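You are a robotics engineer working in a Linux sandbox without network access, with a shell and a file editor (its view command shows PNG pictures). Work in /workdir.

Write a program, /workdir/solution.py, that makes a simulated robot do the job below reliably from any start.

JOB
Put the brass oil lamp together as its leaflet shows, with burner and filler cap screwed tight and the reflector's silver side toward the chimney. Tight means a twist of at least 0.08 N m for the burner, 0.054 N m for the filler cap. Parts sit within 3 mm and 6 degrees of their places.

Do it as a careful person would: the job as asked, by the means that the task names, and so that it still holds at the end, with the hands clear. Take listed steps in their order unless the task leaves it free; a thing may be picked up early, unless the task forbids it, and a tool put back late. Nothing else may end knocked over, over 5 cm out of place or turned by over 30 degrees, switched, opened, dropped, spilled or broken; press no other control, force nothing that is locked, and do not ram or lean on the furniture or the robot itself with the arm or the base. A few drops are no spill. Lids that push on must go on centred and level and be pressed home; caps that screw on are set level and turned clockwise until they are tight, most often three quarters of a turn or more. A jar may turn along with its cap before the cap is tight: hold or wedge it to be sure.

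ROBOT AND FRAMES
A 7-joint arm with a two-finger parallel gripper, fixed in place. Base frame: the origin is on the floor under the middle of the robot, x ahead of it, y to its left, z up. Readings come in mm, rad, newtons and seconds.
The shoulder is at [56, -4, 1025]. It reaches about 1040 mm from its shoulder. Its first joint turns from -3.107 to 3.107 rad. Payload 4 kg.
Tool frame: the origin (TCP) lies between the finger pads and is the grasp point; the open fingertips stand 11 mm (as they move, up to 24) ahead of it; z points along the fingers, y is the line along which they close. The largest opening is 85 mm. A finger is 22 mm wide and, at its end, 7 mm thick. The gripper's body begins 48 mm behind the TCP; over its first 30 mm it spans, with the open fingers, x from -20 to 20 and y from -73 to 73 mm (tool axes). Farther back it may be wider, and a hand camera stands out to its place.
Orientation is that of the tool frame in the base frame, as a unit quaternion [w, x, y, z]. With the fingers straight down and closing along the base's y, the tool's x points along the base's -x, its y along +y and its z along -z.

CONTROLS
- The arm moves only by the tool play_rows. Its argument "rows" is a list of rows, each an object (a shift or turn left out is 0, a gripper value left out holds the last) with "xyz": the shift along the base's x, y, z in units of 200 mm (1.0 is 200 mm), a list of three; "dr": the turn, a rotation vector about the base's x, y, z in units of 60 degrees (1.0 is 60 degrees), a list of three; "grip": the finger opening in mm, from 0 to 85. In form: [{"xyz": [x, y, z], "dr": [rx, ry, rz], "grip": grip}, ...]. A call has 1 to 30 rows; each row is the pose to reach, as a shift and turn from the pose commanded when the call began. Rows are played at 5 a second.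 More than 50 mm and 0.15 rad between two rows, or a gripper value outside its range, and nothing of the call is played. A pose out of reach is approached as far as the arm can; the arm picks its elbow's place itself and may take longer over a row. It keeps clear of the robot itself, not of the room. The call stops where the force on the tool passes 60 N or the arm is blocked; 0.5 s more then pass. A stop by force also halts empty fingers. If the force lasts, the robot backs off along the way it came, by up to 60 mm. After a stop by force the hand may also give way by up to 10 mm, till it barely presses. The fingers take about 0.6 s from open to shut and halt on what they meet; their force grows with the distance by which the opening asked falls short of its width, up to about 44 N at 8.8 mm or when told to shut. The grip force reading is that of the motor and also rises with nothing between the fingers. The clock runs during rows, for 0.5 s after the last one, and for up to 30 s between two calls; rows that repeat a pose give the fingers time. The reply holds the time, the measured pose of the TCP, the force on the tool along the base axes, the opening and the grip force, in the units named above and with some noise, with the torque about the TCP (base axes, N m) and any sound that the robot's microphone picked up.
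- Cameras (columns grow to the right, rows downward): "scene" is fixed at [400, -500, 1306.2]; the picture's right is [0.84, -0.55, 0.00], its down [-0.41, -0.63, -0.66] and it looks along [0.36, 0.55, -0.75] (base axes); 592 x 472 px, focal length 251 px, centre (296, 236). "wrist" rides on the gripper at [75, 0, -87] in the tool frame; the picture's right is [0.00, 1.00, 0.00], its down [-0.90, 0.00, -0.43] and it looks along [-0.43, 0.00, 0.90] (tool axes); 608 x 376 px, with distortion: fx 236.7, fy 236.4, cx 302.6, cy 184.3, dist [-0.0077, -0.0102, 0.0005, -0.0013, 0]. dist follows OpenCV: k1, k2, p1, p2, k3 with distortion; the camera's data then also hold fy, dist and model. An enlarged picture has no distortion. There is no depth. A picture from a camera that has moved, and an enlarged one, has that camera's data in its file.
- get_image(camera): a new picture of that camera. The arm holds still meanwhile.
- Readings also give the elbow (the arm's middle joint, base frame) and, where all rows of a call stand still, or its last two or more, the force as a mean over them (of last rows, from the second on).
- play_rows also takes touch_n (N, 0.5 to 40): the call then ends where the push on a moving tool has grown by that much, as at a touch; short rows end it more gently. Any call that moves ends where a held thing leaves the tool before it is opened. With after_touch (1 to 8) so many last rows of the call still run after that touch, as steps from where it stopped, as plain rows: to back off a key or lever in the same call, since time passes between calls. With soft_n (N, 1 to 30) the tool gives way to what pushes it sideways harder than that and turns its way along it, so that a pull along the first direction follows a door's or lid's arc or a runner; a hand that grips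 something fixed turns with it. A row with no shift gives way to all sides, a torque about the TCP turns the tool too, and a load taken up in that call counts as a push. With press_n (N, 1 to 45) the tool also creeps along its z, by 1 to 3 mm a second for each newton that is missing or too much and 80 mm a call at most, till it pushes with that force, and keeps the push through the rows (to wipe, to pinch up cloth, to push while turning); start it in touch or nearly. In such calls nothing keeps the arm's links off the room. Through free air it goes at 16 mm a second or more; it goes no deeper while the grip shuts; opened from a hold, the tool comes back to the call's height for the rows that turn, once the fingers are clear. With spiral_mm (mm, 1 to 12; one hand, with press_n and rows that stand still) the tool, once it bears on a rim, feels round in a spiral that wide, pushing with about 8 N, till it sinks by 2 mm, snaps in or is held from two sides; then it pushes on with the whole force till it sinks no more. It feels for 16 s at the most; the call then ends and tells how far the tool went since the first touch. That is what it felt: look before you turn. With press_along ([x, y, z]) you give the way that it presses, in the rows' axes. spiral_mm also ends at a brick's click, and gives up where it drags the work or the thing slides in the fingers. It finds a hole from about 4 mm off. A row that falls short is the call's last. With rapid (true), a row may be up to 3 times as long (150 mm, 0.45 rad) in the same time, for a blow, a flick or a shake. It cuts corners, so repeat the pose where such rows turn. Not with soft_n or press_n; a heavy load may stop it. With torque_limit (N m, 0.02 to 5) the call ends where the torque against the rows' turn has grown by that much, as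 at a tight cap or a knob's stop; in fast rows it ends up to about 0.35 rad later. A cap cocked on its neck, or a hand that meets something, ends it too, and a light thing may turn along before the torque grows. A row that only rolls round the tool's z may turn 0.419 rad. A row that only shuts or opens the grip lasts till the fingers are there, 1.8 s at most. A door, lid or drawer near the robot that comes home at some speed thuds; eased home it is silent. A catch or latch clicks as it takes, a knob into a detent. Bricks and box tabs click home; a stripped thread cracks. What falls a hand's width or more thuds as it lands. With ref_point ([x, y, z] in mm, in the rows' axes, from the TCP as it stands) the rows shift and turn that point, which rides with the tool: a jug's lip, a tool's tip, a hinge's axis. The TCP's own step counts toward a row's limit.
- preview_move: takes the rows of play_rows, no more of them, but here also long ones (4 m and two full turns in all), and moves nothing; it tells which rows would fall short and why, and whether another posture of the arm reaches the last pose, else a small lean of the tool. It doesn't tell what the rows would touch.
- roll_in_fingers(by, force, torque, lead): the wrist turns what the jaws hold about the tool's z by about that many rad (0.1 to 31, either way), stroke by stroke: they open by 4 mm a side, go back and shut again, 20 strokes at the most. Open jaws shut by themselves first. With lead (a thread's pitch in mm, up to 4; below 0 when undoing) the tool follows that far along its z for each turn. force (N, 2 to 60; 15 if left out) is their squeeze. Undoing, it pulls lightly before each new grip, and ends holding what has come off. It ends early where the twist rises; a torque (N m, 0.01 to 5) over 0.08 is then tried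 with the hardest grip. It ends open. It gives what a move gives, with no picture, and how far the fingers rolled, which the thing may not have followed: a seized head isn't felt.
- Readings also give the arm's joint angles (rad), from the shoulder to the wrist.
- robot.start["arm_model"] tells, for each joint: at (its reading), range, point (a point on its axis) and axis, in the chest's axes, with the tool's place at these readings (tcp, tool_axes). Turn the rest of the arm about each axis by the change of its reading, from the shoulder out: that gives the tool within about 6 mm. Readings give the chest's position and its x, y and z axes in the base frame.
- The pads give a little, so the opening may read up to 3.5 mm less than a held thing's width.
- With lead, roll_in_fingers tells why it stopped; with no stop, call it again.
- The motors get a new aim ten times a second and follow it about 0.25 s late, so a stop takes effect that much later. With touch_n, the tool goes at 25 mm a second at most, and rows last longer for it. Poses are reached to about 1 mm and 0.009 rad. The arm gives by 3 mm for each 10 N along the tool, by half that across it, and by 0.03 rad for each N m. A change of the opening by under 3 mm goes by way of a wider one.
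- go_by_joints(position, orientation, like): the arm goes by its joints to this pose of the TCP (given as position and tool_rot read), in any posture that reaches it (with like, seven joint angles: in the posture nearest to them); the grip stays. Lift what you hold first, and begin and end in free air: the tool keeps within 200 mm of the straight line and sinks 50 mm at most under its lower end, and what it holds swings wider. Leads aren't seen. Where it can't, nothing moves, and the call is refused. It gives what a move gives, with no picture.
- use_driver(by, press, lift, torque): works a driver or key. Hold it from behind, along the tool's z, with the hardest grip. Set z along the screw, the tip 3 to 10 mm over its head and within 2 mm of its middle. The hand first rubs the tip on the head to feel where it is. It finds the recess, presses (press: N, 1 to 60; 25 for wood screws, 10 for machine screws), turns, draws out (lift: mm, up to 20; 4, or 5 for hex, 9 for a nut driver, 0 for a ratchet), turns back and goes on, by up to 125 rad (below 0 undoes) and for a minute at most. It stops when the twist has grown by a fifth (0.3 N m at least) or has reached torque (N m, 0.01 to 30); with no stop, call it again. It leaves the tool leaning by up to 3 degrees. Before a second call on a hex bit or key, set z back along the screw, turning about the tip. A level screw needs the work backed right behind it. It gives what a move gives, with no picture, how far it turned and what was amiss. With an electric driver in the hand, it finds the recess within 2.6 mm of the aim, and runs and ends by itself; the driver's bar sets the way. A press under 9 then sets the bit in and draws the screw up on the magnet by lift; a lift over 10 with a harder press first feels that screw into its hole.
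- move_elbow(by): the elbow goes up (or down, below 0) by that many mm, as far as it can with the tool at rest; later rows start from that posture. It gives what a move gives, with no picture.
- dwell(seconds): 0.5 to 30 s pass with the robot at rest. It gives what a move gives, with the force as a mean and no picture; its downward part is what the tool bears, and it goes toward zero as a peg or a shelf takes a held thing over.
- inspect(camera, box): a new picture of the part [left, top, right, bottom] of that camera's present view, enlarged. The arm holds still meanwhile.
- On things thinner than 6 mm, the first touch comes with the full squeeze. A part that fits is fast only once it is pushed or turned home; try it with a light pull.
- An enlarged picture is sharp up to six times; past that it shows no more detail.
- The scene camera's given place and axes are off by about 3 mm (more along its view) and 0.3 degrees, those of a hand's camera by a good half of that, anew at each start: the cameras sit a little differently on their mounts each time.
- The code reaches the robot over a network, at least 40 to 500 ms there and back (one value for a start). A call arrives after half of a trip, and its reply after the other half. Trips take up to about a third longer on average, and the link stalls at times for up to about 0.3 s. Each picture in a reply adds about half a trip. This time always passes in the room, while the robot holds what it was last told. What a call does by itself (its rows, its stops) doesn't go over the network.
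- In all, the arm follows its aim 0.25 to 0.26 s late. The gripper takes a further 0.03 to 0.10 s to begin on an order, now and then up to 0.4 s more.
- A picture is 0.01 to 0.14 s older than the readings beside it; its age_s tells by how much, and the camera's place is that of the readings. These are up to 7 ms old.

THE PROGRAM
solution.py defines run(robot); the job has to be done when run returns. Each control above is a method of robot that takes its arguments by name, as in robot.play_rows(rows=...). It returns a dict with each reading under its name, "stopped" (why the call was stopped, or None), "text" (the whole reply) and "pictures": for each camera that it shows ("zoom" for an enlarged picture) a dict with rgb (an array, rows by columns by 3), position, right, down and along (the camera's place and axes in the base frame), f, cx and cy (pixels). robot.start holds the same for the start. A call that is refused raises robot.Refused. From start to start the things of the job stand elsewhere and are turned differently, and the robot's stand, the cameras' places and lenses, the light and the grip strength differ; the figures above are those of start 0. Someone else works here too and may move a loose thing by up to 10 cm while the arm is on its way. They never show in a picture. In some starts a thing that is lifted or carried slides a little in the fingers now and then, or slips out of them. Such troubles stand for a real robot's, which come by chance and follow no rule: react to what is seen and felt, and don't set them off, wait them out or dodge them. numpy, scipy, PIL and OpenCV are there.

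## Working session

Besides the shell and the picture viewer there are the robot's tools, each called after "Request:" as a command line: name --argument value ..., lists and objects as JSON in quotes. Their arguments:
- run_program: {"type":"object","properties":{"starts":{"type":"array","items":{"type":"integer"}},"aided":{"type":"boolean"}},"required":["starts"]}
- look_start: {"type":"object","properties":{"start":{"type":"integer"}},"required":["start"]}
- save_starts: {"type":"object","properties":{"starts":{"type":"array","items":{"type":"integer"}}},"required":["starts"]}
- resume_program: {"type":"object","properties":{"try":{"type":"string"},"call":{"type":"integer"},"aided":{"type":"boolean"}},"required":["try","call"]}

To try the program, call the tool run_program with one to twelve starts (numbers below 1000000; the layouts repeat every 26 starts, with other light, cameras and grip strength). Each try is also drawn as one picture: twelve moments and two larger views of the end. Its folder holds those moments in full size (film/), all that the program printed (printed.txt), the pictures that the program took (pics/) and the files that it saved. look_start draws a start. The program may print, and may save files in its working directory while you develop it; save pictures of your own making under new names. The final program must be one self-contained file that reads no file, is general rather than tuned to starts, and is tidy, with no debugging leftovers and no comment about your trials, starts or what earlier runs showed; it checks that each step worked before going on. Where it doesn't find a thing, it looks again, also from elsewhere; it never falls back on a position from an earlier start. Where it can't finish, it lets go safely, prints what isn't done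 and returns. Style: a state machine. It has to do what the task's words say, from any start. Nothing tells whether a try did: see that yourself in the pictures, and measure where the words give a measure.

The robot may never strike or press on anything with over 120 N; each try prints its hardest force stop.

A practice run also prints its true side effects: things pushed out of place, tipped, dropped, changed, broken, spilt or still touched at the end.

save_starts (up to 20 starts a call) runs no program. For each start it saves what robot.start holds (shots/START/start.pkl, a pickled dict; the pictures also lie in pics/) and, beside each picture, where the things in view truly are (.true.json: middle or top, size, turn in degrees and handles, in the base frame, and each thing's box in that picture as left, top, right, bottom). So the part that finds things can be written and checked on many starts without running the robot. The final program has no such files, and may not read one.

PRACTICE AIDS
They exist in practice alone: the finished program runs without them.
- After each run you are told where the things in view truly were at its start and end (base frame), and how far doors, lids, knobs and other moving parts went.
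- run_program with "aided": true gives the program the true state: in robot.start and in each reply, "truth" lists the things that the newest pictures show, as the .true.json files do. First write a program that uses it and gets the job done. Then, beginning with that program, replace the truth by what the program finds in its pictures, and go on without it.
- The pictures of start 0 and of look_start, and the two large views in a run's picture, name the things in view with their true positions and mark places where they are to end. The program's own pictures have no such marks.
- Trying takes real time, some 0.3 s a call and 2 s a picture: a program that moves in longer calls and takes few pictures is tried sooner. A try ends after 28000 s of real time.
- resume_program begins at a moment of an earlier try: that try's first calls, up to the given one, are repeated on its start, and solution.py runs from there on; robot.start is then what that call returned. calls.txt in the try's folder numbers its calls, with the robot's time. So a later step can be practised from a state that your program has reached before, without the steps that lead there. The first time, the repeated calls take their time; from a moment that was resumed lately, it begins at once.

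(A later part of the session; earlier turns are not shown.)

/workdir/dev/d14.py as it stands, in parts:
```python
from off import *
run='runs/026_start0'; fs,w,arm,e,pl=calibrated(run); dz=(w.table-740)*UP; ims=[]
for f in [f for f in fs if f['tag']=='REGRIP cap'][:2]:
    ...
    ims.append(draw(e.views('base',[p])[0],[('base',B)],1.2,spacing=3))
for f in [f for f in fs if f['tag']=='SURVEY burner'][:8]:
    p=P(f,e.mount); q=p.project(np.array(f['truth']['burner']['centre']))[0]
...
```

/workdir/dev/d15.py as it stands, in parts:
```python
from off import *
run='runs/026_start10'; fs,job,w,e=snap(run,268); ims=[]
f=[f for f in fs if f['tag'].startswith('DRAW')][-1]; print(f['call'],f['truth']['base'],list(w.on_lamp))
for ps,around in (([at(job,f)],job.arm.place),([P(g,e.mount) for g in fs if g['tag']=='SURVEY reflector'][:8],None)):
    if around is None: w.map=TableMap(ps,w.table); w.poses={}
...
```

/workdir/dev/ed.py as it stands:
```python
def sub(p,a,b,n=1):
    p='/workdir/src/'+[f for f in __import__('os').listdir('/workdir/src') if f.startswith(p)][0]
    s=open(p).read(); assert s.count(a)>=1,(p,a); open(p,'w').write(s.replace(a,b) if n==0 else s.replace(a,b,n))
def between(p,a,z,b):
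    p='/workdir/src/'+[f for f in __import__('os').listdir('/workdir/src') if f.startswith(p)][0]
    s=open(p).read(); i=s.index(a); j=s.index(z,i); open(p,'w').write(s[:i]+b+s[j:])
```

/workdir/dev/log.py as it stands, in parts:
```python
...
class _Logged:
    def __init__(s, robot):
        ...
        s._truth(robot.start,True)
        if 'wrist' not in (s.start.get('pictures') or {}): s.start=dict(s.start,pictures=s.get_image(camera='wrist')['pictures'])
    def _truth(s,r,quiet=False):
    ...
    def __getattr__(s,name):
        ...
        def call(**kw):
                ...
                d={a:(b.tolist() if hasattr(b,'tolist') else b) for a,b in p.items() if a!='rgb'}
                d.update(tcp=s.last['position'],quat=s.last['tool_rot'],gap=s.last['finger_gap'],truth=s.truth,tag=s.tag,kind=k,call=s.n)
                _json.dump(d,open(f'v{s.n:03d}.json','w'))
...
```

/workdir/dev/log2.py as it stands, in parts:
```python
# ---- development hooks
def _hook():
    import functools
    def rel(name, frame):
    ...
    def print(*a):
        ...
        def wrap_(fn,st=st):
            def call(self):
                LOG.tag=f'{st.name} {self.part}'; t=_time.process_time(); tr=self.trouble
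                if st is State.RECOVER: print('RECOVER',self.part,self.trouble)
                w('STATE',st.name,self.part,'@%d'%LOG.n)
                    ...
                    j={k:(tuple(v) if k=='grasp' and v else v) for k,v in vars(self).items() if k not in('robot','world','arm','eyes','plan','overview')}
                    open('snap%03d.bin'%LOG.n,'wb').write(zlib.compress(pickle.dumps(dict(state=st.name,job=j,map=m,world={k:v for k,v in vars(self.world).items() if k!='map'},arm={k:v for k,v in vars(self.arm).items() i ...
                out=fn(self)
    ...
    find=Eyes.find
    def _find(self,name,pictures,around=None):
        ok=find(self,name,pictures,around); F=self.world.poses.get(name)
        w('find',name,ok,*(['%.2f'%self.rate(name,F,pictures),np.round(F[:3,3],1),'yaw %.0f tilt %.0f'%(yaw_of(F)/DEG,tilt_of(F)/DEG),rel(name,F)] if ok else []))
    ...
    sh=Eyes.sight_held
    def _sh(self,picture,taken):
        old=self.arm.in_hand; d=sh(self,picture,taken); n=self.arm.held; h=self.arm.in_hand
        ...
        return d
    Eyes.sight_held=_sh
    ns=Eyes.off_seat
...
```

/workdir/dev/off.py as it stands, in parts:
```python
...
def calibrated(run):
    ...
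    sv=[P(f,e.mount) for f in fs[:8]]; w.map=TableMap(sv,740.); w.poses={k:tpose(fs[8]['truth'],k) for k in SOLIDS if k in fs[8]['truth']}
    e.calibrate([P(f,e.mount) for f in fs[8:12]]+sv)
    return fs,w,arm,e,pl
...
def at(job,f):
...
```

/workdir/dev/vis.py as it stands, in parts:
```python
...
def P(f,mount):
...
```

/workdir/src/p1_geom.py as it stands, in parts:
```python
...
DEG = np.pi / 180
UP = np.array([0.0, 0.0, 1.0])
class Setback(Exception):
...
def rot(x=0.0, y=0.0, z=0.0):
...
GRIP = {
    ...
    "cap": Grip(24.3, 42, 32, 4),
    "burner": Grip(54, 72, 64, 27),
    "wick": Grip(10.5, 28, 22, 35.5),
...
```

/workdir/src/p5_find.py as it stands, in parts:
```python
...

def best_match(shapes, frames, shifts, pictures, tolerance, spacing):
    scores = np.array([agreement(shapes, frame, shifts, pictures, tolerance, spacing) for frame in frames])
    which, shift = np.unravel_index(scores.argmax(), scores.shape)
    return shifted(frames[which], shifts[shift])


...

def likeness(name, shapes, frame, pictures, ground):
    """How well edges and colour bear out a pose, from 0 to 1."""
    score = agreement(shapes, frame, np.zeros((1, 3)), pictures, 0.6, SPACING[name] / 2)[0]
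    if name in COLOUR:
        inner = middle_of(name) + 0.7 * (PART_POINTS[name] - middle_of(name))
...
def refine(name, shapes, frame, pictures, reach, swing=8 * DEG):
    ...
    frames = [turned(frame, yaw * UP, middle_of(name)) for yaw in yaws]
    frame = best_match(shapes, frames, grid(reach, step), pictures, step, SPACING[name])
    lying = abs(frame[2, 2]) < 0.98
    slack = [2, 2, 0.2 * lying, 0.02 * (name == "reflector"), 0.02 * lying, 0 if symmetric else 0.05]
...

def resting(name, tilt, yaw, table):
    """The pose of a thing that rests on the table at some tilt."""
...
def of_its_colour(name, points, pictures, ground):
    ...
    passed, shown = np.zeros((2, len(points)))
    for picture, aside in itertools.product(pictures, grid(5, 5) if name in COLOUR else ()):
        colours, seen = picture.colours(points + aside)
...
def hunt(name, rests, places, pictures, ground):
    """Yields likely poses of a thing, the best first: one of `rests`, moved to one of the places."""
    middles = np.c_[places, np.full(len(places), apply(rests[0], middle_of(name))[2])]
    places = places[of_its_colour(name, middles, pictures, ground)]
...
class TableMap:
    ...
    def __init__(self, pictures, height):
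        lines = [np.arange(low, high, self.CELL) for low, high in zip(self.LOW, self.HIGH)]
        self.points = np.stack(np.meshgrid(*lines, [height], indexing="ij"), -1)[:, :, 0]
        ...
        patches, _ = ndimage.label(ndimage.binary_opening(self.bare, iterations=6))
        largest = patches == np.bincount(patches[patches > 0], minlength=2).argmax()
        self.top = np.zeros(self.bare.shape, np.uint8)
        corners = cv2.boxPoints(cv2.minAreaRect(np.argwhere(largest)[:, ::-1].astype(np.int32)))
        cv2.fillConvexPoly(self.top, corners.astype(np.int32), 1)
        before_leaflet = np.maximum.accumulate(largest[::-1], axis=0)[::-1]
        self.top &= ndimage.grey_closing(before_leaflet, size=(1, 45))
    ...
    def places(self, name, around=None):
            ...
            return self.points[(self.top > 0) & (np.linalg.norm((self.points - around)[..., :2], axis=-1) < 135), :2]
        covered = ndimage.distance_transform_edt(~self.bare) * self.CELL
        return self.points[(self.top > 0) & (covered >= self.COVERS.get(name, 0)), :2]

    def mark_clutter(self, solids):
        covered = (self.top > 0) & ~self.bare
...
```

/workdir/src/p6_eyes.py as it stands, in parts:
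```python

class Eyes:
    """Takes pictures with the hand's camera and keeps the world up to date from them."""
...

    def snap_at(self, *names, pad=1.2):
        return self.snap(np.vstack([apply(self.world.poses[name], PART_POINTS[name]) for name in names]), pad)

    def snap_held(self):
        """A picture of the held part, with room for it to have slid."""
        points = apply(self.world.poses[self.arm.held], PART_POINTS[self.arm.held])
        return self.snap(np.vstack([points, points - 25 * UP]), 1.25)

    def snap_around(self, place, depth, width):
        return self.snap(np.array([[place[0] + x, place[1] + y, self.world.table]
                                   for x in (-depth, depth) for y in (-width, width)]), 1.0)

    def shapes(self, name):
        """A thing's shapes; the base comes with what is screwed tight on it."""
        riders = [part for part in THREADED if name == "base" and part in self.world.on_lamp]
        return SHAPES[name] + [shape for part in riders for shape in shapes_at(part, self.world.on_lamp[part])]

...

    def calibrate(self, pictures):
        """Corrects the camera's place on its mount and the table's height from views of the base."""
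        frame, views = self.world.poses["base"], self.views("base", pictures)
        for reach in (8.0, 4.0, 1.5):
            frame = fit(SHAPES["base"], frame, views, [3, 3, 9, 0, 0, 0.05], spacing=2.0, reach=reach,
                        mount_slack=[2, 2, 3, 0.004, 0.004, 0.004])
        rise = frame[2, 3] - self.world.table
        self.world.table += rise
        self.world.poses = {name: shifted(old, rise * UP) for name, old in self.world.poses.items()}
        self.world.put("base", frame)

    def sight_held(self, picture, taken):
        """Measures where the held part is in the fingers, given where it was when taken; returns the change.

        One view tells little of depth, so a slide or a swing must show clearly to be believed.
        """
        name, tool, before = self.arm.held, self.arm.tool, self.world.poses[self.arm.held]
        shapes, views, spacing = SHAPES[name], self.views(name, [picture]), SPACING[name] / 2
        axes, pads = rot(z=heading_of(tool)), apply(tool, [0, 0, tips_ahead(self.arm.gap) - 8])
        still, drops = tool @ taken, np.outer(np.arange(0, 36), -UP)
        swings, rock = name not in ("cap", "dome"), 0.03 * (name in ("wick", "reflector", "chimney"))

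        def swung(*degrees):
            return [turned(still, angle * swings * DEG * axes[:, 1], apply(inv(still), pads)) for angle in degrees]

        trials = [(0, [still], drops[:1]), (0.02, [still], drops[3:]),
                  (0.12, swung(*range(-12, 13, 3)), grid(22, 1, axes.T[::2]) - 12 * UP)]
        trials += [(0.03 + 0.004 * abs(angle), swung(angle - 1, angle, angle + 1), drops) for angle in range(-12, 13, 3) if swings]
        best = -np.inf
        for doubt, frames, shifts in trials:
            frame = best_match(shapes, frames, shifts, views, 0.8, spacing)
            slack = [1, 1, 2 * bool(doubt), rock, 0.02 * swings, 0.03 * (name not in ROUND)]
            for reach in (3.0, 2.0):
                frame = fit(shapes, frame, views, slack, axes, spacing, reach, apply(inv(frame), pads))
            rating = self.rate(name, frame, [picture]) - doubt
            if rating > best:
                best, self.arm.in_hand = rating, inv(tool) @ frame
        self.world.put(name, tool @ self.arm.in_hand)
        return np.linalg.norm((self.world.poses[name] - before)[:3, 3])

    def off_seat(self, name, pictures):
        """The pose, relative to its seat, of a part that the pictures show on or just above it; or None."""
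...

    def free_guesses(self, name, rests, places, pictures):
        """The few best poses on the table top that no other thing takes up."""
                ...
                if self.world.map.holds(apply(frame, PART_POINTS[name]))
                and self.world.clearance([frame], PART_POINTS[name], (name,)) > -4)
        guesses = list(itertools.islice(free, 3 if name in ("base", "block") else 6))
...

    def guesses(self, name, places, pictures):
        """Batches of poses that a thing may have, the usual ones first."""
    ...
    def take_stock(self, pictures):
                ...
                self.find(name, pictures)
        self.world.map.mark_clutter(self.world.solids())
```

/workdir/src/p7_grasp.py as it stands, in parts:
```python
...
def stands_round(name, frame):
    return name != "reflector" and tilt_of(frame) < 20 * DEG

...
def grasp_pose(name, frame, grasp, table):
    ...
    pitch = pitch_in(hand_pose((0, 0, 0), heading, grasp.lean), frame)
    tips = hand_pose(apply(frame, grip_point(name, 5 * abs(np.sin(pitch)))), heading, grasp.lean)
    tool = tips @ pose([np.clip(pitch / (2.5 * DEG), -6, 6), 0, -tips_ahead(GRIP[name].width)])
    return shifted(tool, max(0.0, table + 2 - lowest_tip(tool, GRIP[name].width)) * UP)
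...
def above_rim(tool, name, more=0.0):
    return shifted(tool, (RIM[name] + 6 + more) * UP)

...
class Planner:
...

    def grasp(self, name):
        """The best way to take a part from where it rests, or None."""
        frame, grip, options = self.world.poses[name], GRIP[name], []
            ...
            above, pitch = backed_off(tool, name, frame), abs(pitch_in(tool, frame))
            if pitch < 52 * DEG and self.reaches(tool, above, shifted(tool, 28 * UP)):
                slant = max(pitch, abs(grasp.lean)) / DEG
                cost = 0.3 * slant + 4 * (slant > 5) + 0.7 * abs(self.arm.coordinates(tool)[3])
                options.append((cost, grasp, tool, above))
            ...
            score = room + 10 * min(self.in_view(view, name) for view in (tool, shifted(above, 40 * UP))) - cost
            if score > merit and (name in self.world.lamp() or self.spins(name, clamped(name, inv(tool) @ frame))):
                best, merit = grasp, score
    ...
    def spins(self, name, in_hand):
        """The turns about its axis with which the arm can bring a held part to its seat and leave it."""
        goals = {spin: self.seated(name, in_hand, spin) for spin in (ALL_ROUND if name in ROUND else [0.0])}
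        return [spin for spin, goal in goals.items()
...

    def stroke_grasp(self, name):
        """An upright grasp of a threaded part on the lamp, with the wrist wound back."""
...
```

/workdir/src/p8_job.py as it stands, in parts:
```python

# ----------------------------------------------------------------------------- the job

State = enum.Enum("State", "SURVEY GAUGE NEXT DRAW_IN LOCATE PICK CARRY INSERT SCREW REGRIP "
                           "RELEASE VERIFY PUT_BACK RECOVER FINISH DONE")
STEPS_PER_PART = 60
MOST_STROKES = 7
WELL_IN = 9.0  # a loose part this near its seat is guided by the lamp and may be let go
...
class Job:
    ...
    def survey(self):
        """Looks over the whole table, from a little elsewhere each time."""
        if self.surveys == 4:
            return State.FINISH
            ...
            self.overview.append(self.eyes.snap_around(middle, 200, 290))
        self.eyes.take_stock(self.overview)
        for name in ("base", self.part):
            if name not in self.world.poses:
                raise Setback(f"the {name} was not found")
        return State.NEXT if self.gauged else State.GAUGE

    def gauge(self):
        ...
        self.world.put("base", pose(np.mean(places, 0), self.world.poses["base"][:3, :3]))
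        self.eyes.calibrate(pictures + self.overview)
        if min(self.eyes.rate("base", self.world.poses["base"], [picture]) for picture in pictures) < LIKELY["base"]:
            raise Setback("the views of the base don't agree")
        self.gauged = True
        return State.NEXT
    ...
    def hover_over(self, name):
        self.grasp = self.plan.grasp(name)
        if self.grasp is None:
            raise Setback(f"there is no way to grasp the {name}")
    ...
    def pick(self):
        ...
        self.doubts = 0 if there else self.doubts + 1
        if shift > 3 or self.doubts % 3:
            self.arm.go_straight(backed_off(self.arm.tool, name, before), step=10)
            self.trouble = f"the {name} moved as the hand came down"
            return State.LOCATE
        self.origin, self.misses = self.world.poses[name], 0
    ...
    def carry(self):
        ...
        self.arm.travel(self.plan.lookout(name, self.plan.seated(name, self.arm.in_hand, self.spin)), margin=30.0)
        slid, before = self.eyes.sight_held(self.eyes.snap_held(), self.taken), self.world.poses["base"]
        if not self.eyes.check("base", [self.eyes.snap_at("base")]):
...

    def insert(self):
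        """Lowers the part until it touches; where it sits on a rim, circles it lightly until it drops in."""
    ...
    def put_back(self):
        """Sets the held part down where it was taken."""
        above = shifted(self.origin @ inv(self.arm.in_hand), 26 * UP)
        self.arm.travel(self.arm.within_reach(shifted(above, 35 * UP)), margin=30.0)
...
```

View /tmp/a.png

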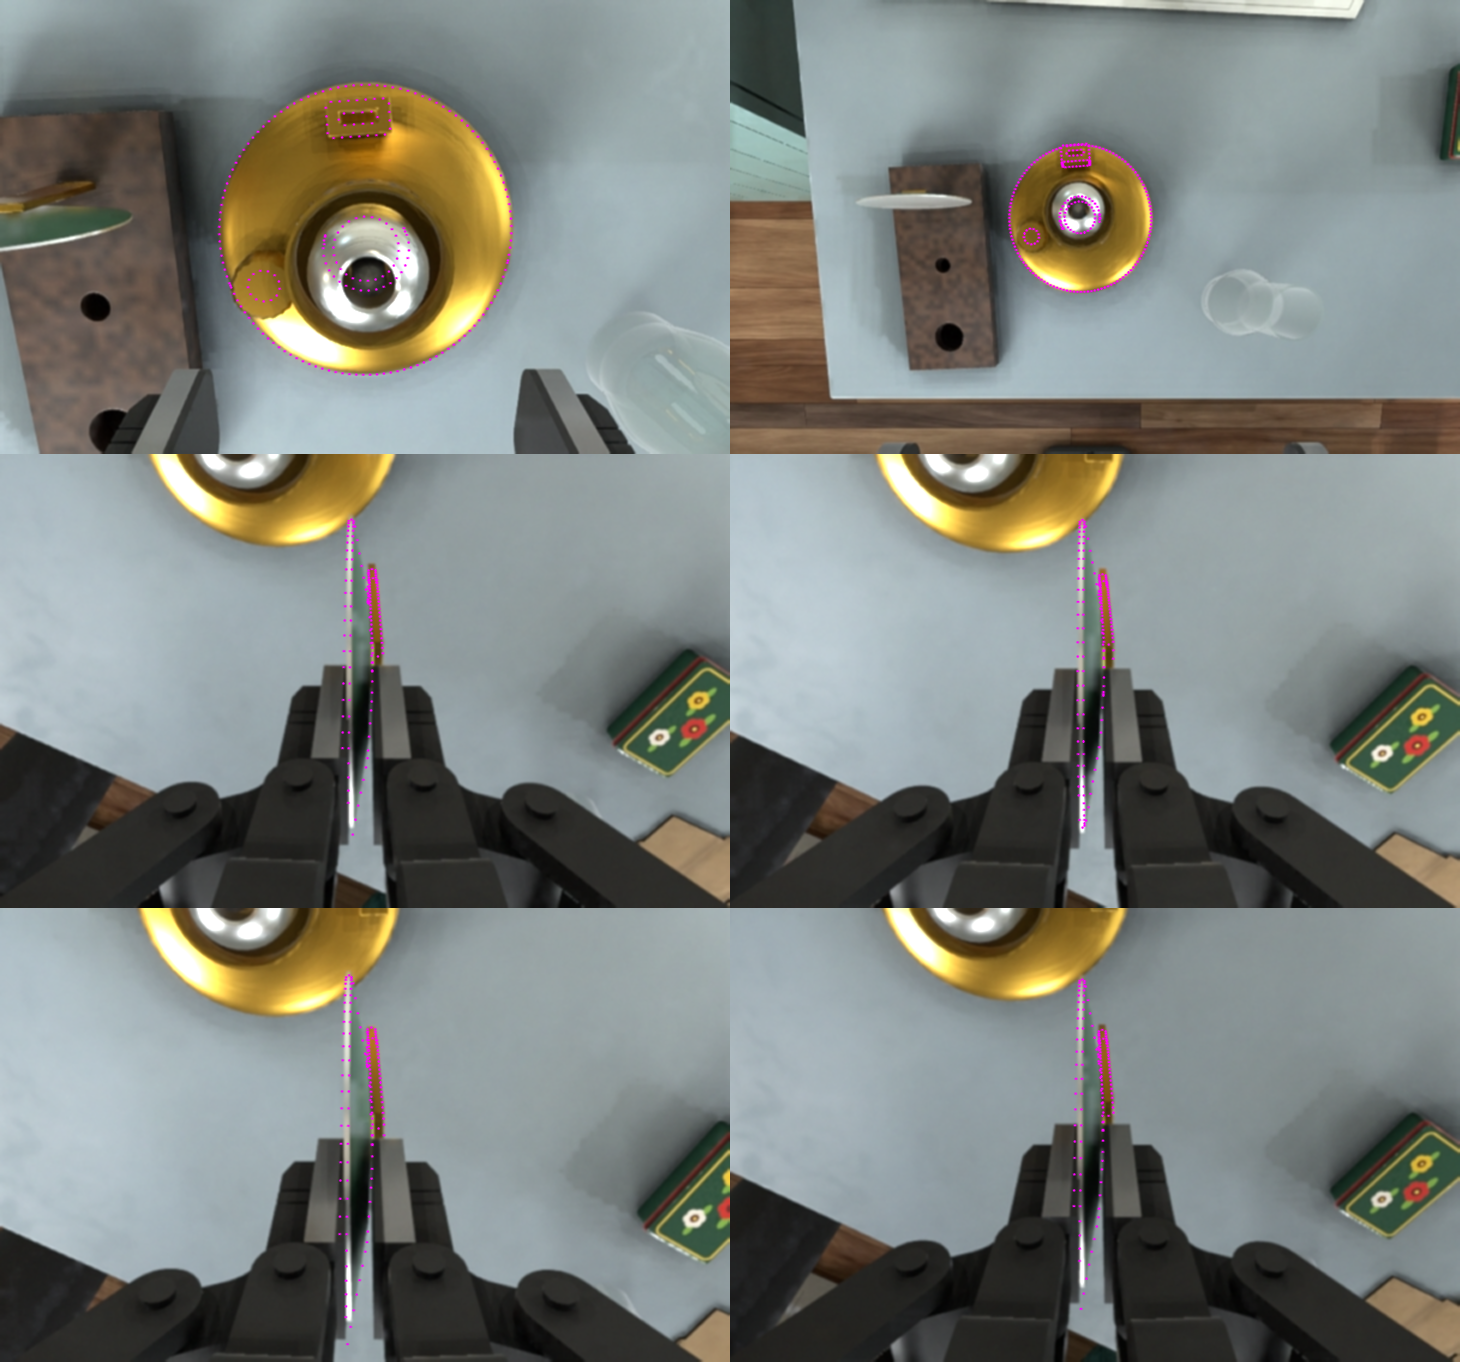

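```bash
cd /workdir && cp -r src /tmp/src_026 && python - <<'E'
import sys; sys.path.insert(0,'dev')
from ed import *
# --- base search
sub('p5','''    for picture, aside in itertools.product(pictures, grid(5, 5) if name in COLOUR else ()):''','''    spread = 32 if name == "base" else 5
    for picture, aside in itertools.product(pictures, grid(spread, spread) if name in COLOUR else ()):''')
sub('p5','largest = patches ==','self.open = patches ==')
sub('p5','np.argwhere(largest)','np.argwhere(self.open)')
sub('p5','accumulate(largest[::-1]','accumulate(self.open[::-1]')
sub('p5','ndimage.distance_transform_edt(~self.bare) * self.CELL\n        return','ndimage.distance_transform_edt(~self.open) * self.CELL\n        return')
# --- yaw prior
sub('p5','''def best_match(shapes, frames, shifts, pictures, tolerance, spacing):
    scores = np.array([agreement(shapes, frame, shifts, pictures, tolerance, spacing) for frame in frames])
''','''def best_match(shapes, frames, shifts, pictures, tolerance, spacing, doubts=0.0):
    scores = np.array([agreement(shapes, frame, shifts, pictures, tolerance, spacing) for frame in frames])
    scores -= np.reshape(doubts, (-1, 1))
''')
sub('p5','pictures, step, SPACING[name])\n    lying','pictures, step, SPACING[name], 0.2 * np.abs(yaws))\n    lying')
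sub('p5','''def likeness(name, shapes, frame, pictures, ground):
    """How well edges and colour bear out a pose, from 0 to 1."""
    score = agreement(shapes, frame, np.zeros((1, 3)), pictures, 0.6, SPACING[name] / 2)[0]
''','''def edge_likeness(name, shapes, frame, pictures):
    return agreement(shapes, frame, np.zeros((1, 3)), pictures, 0.6, SPACING[name] / 2)[0]


def likeness(name, shapes, frame, pictures, ground):
    """How well edges and colour bear out a pose, from 0 to 1."""
    score = edge_likeness(name, shapes, frame, pictures)
''')
sub('p5','''def resting(name''','''def refine_propped(name, frame, pictures):
    """The pose of a round part that leans on something, from a rough guess."""
    shapes, middle = SHAPES[name], middle_of(name)
    frames = [turned(frame, frame[:3, :3] @ turn, middle) for turn in grid(8 * DEG, 4 * DEG)]
    frame = best_match(shapes, frames, grid(4, 1.4, np.eye(3)), pictures, 1.0, SPACING[name])
    frame = fit(shapes, frame, pictures, [2, 2, 2, 0.05, 0.05, 0], frame[:3, :3], SPACING[name] / 2, 2.0, middle)
    return pose(frame[:3, 3], rot(z=np.arctan2(frame[1, 2], frame[0, 2])) @ rot(y=tilt_of(frame)))


def resting(name''')
sub('p5','''    middles = np.c_[places, np.full(len(places), apply(rests[0], middle_of(name))[2])]''','''    middles = np.c_[places, np.full(len(places), np.mean([apply(rest, middle_of(name))[2] for rest in rests]))]''')
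sub('p5','np.arange(low, high, self.CELL) for low','np.arange(low, high, self.CELL) for low')
# --- eyes
between('p6','class Eyes:','    def snap_at(','''def camera_pose(data):
    return pose(data["position"], Rotation.from_matrix(np.c_[data["right"], data["down"], data["along"]]).as_matrix())


class Eyes:
    """Takes pictures and keeps the world up to date from them."""

    def __init__(self, robot, arm, world):
        self.robot, self.arm, self.world = robot, arm, world
        wrist, scene = (robot.start["pictures"][camera] for camera in ("wrist", "scene"))
        self.lenses = {"wrist": Picture(wrist, arm.tool, inv(arm.tool) @ camera_pose(wrist)),
                       "scene": Picture(scene, np.eye(4), camera_pose(scene))}

    def snap(self, points, pad=1.2, camera="wrist"):
        """An enlarged picture of the part of the view that holds these points."""
        lens, hand = self.lenses[camera], finger_solids(self.arm.gap)
        if camera == "wrist":
            lens.tool = self.arm.tool
        else:
            hand += HAND_BODY
        whole = lens.size / 2
        pixels = np.clip(lens.project(points)[0], 0, 2 * whole)
        half = whole * np.clip((np.ptp(pixels, axis=0) / whole).max() * pad / 2, 1 / 6, 1)
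        middle = np.clip((pixels.min(0) + pixels.max(0)) / 2, half, 2 * whole - half)
        reply = self.robot.inspect(camera=camera, box=np.r_[middle - half, middle + half].tolist())
        return Picture(reply["pictures"]["zoom"], lens.tool, lens.mount, [(self.arm.tool @ own, size) for own, size in hand])

''')
between('p6','    def snap_held(','    def snap_around(','''    def snap_held(self):
        """The held part from both cameras, with room for it to have slid; the base in view places the fixed one."""
        base, shapes = self.world.poses["base"], self.shapes("base")
        points = apply(self.world.poses[self.arm.held], PART_POINTS[self.arm.held])
        near = self.snap(np.vstack([points, points - 25 * UP]), 1.25)
        far = self.snap(np.vstack([points, apply(base, PART_POINTS["base"])]), 1.25, "scene")
        views = self.views("base", [far])
        seen = best_match(shapes, [base], grid(12, 1, far.mount[:3, :2].T), views, 1.0, 3.0)
        far.mount[:3, 3] -= (seen - base)[:3, 3]
        fit(shapes, base, views, [0] * 6, spacing=2.0, mount_slack=[1, 1, 2, 0, 0, 0])
        return [near, far] if edge_likeness("base", shapes, base, views) > 0.3 else [near]

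''')
between('p6','    def calibrate(','    def off_seat(','''    def calibrate(self, pictures):
        """Corrects the camera's place on its mount from views of the base, and the table's height if it is far off."""
        frame, views = self.world.poses["base"], self.views("base", pictures)
        for reach, heave in ((8.0, 9), (4.0, 9), (4.0, 0), (1.5, 0)):
            if not heave and abs(frame[2, 3] - self.world.table) < 6:
                frame = shifted(frame, (self.world.table - frame[2, 3]) * UP)
            frame = fit(SHAPES["base"], frame, views, [3, 3, heave, 0, 0, 0.05], spacing=2.0, reach=reach,
                        mount_slack=[2, 2, 3, 0.004, 0.004, 0.004])
        self.world.table = frame[2, 3]
        return frame

    def sight_held(self, pictures, taken):
        """Measures where the held part is in the fingers, given where it was when taken; returns its likeness.

        A slide or a swing must show clearly to be believed.
        """
        name, tool = self.arm.held, self.arm.tool
        shapes, views, spacing = SHAPES[name], self.views(name, pictures), SPACING[name] / 2
        axes, pads = rot(z=heading_of(tool)), apply(tool, [0, 0, tips_ahead(self.arm.gap) - 8])
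        still, drops = tool @ taken, np.outer(np.arange(0, 36), -UP)
        swings, rock = name not in ("cap", "dome"), 0.03 * (name in ("wick", "reflector", "chimney"))

        def swung(*degrees):
            return [turned(still, angle * swings * DEG * axes[:, 1], apply(inv(still), pads)) for angle in degrees]

        trials = [(0, [still], drops[:1]), (0.02, [still], drops[3:]),
                  (0.1, swung(*range(-12, 13, 3)), grid(22, 1, axes.T[::2]) - 12 * UP)]
        trials += [(0.03 + 0.004 * abs(angle), swung(angle - 1, angle, angle + 1), drops) for angle in range(-12, 13, 3) if swings]
        best = -np.inf
        for doubt, frames, shifts in trials:
            frame = best_match(shapes, frames, shifts, views, 0.8, spacing)
            slack = [1, 1, 2 * bool(doubt), rock, 0.02 * swings, 0.03 * (name not in ROUND)]
            for reach in (3.0, 2.0):
                frame = fit(shapes, frame, views, slack, axes, spacing, reach, apply(inv(frame), pads))
            rating = edge_likeness(name, shapes, frame, views) - doubt
            if rating > best:
                best, self.arm.in_hand = rating, inv(tool) @ frame
        self.world.put(name, tool @ self.arm.in_hand)
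        return best

''')
between('p6','    def guesses(','\n\n# ------' if False else '        self.world.map.mark_clutter','''    def guesses(self, name, places, pictures, fallen):
        """Batches of poses that a thing may have, the usual ones first, each with the doubt that it deserves."""
        def refined(frames):
            return [refine(name, self.shapes(name), frame, pictures, 4) for frame in frames]

        def on_table(tilts, yaws):
            rests = [resting(name, tilt, yaw, self.world.table) for tilt in tilts for yaw in yaws]
            return refined(self.free_guesses(name, rests, places, pictures))

        ways = [np.eye(4), pose(turn=rot(z=np.pi))]
        if name in IN_BLOCK and "block" in self.world.poses:
            yield 0.0, refined(self.world.poses["block"] @ way @ pose(IN_BLOCK[name]) @ facing
                               for way in ways for facing in ways[:1 if name in ROUND else 2])
        if name in STANDING:
            yield 0.0, on_table([0], np.arange(0, 180, 6) * DEG if name == "block" else [0])
        if name in LYING:
            yield 0.03, on_table([LYING[name]], np.arange(0, 360, 12) * DEG)
        if fallen and name in ROUND:
            yield 0.03, on_table([np.pi], [0])
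            rests = [shifted(resting(name, tilt, yaw, self.world.table), lift * UP)
                     for tilt in np.arange(0, 181, 15) * DEG for yaw in 2 * np.pi * marks(np.sin(tilt), 1 / 24)
                     for lift in (2, 9, 16, 23)]
            yield 0.07, [refine_propped(name, frame, pictures) for frame in self.free_guesses(name, rests, places, pictures)]

    def find(self, name, pictures, around=None, fallen=False):
        """Looks for a thing anywhere on the table, or around a place; tells whether it was found."""
        if name == "base":
            for part in self.world.on_lamp:
                self.world.poses.pop(part, None)
        best, rating = None, LIKELY[name]
        for doubt, batch in self.guesses(name, self.world.map.places(name, around), self.views(name, pictures), fallen):
            for frame in batch:
                score = self.rate(name, frame, pictures) - doubt
                if score > rating:
                    best, rating = frame, score
            if rating > SURE[name] + 0.1 * fallen:
                break
        if best is not None:
            self.world.put(name, best)
        return best is not None

    def take_stock(self, pictures, fallen=None):
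        """Maps the table and finds every thing that isn't on the lamp yet; one of them may lie in any way."""
        self.world.map = TableMap(pictures, self.world.table)
        self.world.poses = {}
        for name in ("base", "block", "reflector", "burner", "cap", "wick", "chimney", "dome"):
            if name not in self.world.on_lamp:
                self.find(name, pictures, fallen=name == fallen)
''')
sub('p6','''                and self.world.clearance([frame], PART_POINTS[name], (name,)) > -4)''','''                and self.world.clearance([frame], PART_POINTS[name], (name, "block") if sunk else (name,)) > -4)''')
sub('p6','def free_guesses(self, name, rests, places, pictures):','def free_guesses(self, name, rests, places, pictures, sunk=False):')
sub('p6','for frame in self.free_guesses(name, rests, places, pictures)]','for frame in self.free_guesses(name, rests, places, pictures, True)]')
sub('p1','"burner": Grip(54, 72, 64, 27)','"burner": Grip(54, 72, 64, 22)')
# --- job
sub('p8','''        self.eyes.take_stock(self.overview)
        for name in ("base", self.part):
            if name not in self.world.poses:
                raise Setback(f"the {name} was not found")
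''','''        self.eyes.take_stock(self.overview, fallen=self.part if self.gauged else None)
        for name in ("base", self.part)[:1 + self.gauged]:
            if name not in self.world.poses:
                raise Setback(f"the {name} was not found")
''')
sub('p8','if self.surveys == 4:','if self.surveys == MOST_SURVEYS:')
sub('p8','MOST_STROKES = 7','MOST_SURVEYS = 7\nMOST_STROKES = 7')
sub('p8','''        self.eyes.calibrate(pictures + self.overview)
        if min(self.eyes.rate("base", self.world.poses["base"], [picture]) for picture in pictures) < LIKELY["base"]:
            raise Setback("the views of the base don't agree")
''','''        base = self.eyes.calibrate(pictures + self.overview)
        if min(self.eyes.rate("base", base, [picture]) for picture in pictures) < LIKELY["base"]:
            raise Setback("the views of the base don't agree")
        self.eyes.take_stock(self.overview)
        self.world.put("base", base)
''')
between('p8','        slid, before = self.eyes.sight_held','    def insert(','''        before = {thing: self.world.poses[thing][:3, 3] for thing in ("base", name)}
        if not self.eyes.check("base", [self.eyes.snap_at("base")]):
            return self.search_for("base")
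        shift = self.world.poses["base"][:3, 3] - before["base"]
        if np.linalg.norm(shift) < 2:
            self.world.put("base", shifted(self.world.poses["base"], -shift / 2))
        if self.eyes.sight_held(self.eyes.snap_held(), self.taken) < 0.2:
            raise Setback(f"the {name} can't be made out in the fingers")
        slid = self.world.poses[name][:3, 3] - before[name]
        return State.INSERT if max(np.linalg.norm(slid), np.linalg.norm(shift)) < 6 else State.CARRY

''')
sub('p8','''        if shift > 3 or self.doubts % 3:
            self.arm.go_straight(backed_off(self.arm.tool, name, before), step=10)
            self.trouble = f"the {name} moved as the hand came down"
            return State.LOCATE''','''        if shift > 3 or self.doubts % 3:
            self.arm.go_straight(backed_off(self.arm.tool, name, before), step=10)
            self.trouble = f"the {name} moved as the hand came down"
            return State.SURVEY if self.doubts % 3 == 2 else State.LOCATE''')
sub('p7','''    return shifted(tool, (RIM[name] + 6 + more) * UP)''','''    return shifted(tool, (RIM[name] + (18 if name == "reflector" else 6) + more) * UP)''')
# --- fallen parts: grasp, set down
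sub('p7','''    return name != "reflector" and tilt_of(frame) < 20 * DEG''','''    return name != "reflector" and abs(frame[2, 2]) > np.cos(12 * DEG)''')
sub('p7','''    tips = hand_pose(apply(frame, grip_point(name, 5 * abs(np.sin(pitch)))), heading, grasp.lean)
''','''    point = grip_point(name, 5 * abs(np.sin(pitch))) if frame[2, 2] > -0.5 else 2 * middle_of(name) - 5 * UP
    tips = hand_pose(apply(frame, point), heading, grasp.lean)
''')
sub('p7','''    def grasp(self, name):
        """The best way to take a part from where it rests, or None."""''','''    def grasp(self, name, for_good=True):
        """The best way to take a part from where it rests, to fit it or else only to turn it; or None."""''')
sub('p7','if pitch < 52 * DEG and self.reaches(','if (pitch < 52 * DEG or not for_good) and self.reaches(')
sub('p7','''                cost = 0.3 * slant + 4 * (slant > 5)''','''                cost = 0.3 * slant + 4 * (slant > 5)''')
sub('p7','''            if score > merit and (name in self.world.lamp() or self.spins(name, clamped(name, inv(tool) @ frame))):''','''            if score > merit and (name in self.world.lamp() or not for_good or self.spins(name, clamped(name, inv(tool) @ frame))):''')
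sub('p7','''    def stroke_grasp(''','''    def set_down_pose(self, name, in_hand, origin):
        """The tool's pose to set a held part down: where it stood, or as upright as can be on a free spot."""
        if tilt_of(origin) < 5 * DEG:
            return origin @ inv(in_hand)
        pitch, cloud = pitch_in(np.eye(4), in_hand), hand_points(GRIP[name].loose)
        leans = sorted(np.arange(-35, 56, 5) * DEG, key=lambda lean: abs(abs(pitch - lean) - (name not in STANDING) * np.pi / 2))
        for lean, spot in itertools.product(leans, self.world.map.free_spots(self.world.solids((name,)), origin[:3, 3])):
            for roll in np.array([90, -90, 60, -60, 120, -120, 30, -30, 0]) * DEG:
                tool = hand_pose((0, 0, 0), self.reach.bearing(spot) + roll, lean)
                points = apply(tool @ in_hand, PART_POINTS[name])
                tool = shifted(tool, spot - [*points.mean(0)[:2], points[:, 2].min()])
                if apply(tool, BODY_POINTS)[:, 2].min() < self.world.table + 8:
                    break
                if (self.reaches(tool, shifted(tool, 60 * UP))
                        and self.world.clearance([tool], np.vstack([cloud, apply(in_hand, PART_POINTS[name])]), (name,), clutter=True) > 12):
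                    return tool
        return origin @ inv(in_hand)

    def stroke_grasp(''')
sub('p5','''    def mark_clutter(''','''    def free_spots(self, solids, near):
        """A few roomy places on the table, well inside its edge and not far from a given place."""
        spots, inside = self.points[::10, ::10].reshape(-1, 3), ndimage.distance_transform_edt(np.pad(self.top, 1))[1:-1, 1:-1]
        room = np.min([distance_to(frame, half, spots + 20 * UP) for frame, half in solids]
                      + [self.room[self.cells(spots)], inside[self.cells(spots)] * self.CELL - 20], 0)
        merit = np.minimum(room, 90) - 0.1 * np.linalg.norm(spots - near, axis=1) - 0.2 * np.abs(np.hypot(*spots[:, :2].T) - 580)
        return spots[np.argsort(-merit)[:12]]

    def mark_clutter(''')
sub('p8','''        self.grasp = self.plan.grasp(name)
''','''        self.grasp = self.plan.grasp(name) or self.plan.grasp(name, for_good=False)
''')
sub('p8','''        """Sets the held part down where it was taken."""
        above = shifted(self.origin @ inv(self.arm.in_hand), 26 * UP)''','''        above = shifted(self.plan.set_down_pose(self.part, self.arm.in_hand, self.origin), 26 * UP)''')
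sub('p7','''        goals = {spin: self.seated(''','''        if abs(pitch_in(np.eye(4), in_hand)) > 55 * DEG:
            return []
        goals = {spin: self.seated(''')
E
sed -i 's/self\.eyes\.mount/self.eyes.lenses["wrist"].mount/g; s/job\.eyes\.mount\[:\]=d\[.mount.\]/job.eyes.lenses["wrist"].mount[:]=d["mount"]/' dev/log2.py
python - <<'E'
import re
s=open('/workdir/dev/log2.py').read()
s=s.replace("def _find(self,name,pictures,around=None):\n        ok=find(self,name,pictures,around)","def _find(self,name,pictures,around=None,fallen=False):\n        ok=find(self,name,pictures,around,fallen)")
a=s.index("    def _sh("); b=s.index("    Eyes.sight_held=_sh")
s=s[:a]+'''    def _sh(self,pictures,taken):
        old=self.arm.in_hand; r=sh(self,pictures,taken); n=self.arm.held; h=self.arm.in_hand
        w('held',n,'%.2f'%r,[round(float(edge_likeness(n,SHAPES[n],self.world.poses[n],self.views(n,[p]))),2) for p in pictures],'d',np.round((h-old)[:3,3],1),'tilt %.1f'%(tilt_of(inv(old)@h)/DEG),rel(n,self.world.poses[n]))
        if np.linalg.norm((h-old)[:3,3])>3.5: print('SLID',n,np.round((h-old)[:3,3]))
        return r
'''+s[b:]
s=s.replace("print('RECOVER',self.part,self.trouble)","print('RECOVER',self.part,self.trouble[:40])").replace("def _hook():","def _hook():\n    np.set_printoptions(suppress=True)")
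open('/workdir/dev/log2.py','w').write(s)
s=open('/workdir/dev/log.py').read()
s=s.replace("if 'wrist' not in (s.start.get('pictures') or {}): s.start=dict(s.start,pictures=s.get_image(camera='wrist')['pictures'])","if len({'wrist','scene'}&set(s.start.get('pictures') or {}))<2: s.start=dict(s.start,pictures={c:s.get_image(camera=c)['pictures'][c] for c in('wrist','scene')})")
s=s.replace("tag=s.tag,kind=k,","tag=s.tag,camera=kw.get('camera'),kind=k,")
open('/workdir/dev/log.py','w').write(s)
s=open('/workdir/dev/vis.py').read()
s+="\nEyes.mount=property(lambda s:s.lenses['wrist'].mount)\n"
open('/workdir/dev/vis.py','w').write(s)
s=open('/workdir/dev/off.py').read()
s=s.replace("    e.calibrate([P(f,e.mount) for f in fs[8:12]]+sv)","    w.put('base',e.calibrate([P(f,e.mount) for f in fs[8:12]]+sv))")
open('/workdir/dev/off.py','w').write(s)
E
cat > dev/d16.py <<'E'
from off import *
run='runs/026_start0'; fs,job,w,e=snap(run,244); S=[f for f in fs if f['tag']=='SURVEY burner']
for k in (0,8):
    ps=[P(f,e.mount) for f in S[k:k+8]]; w.map=TableMap(ps,w.table); w.poses.pop('burner',None); t=time.time(); print(e.find('burner',ps,fallen=True),time.time()-t); F=w.poses['burner']; w.map.mark_clutter(w.solids())
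    print(apply(F,middle_of('burner')),tilt_of(F)/DEG,e.rate('burner',F,ps),S[k]['truth']['burner'])
    g=job.plan.grasp('burner') or job.plan.grasp('burner',False); print(np.array(g)/DEG); tool=grasp_pose('burner',F,g,w.table); h=clamped('burner',inv(tool)@F)
    t=time.time(); T=job.plan.set_down_pose('burner',h,F); print(len(job.plan.spins('burner',h)),T[:3,3],lean_of(T)/DEG,tilt_of(T@h)/DEG,time.time()-t)
run='runs/026_start10'; fs,job,w,e=snap(run,268); f=[f for f in fs if f['tag'].startswith('DRAW')][-1]; ps=[P(g,e.mount) for g in fs if g['tag']=='SURVEY reflector'][:8]
w.map=TableMap(ps,w.table); print(e.find('base',[at(job,f)],job.arm.place),w.poses['base'][:3,3]); e.take_stock(ps); print(w.poses['base'][:3,3])
for s in (4,10,0,13):
    fs,w,arm,e,pl=calibrated(f'runs/026_start{s}'); print(s,w.table,e.mount[:3,3],w.poses['base'][:3,3]-fs[9]['truth']['base']['centre'],[round(e.rate('base',w.poses['base'],[P(f,e.mount)]),2) for f in fs[8:12]]) if s!=4 else 0
E
python dev/d16.py
```

```text
True 132.68141531944275
[565.05  28.79 777.27] 33.60362334255532 0.8384844824275375 {'name': 'burner', 'centre': [565.0, 28.0, 778.0], 'size': [55.0, 55.0, 45.0], 'yaw': -98.0, 'tilt': 32, 'foot_top_z': [744.0, 813.0]}
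[180.  16.]
19 [570.16 -68.8  783.48] -19.999999999999996 2.396376657444762 0.010142803192138672
True 129.3455982208252
[653.91 -39.35 770.79] 151.44854975731548 0.8034929509533061 {'name': 'burner', 'centre': [654.0, -40.0, 772.0], 'size': [55.0, 55.0, 45.0], 'yaw': -138.0, 'tilt': 150, 'foot_top_z': [733.0, 811.0]}
[ 0. 24.]
0 [569.87 -70.96 780.65] 55.0 120.44854975731543 0.0074040889739990234
True [695.3    0.57 743.06]
[694.83   0.32 743.06]
10 740.0 [ 75.58  -2.87 -87.54] [ -0.29  -0.08 -37.  ] [np.float64(0.81), np.float64(0.75), np.float64(0.78), np.float64(0.76)]
0 740.0 [ 76.34   0.4  -90.44] [ -0.49  -0.11 -37.  ] [np.float64(0.77), np.float64(0.73), np.float64(0.77), np.float64(0.76)]
13 740.0 [ 76.37  -0.96 -88.93] [ -0.31   0.14 -37.  ] [np.float64(0.78), np.float64(0.78), np.float64(0.73), np.float64(0.78)]
```

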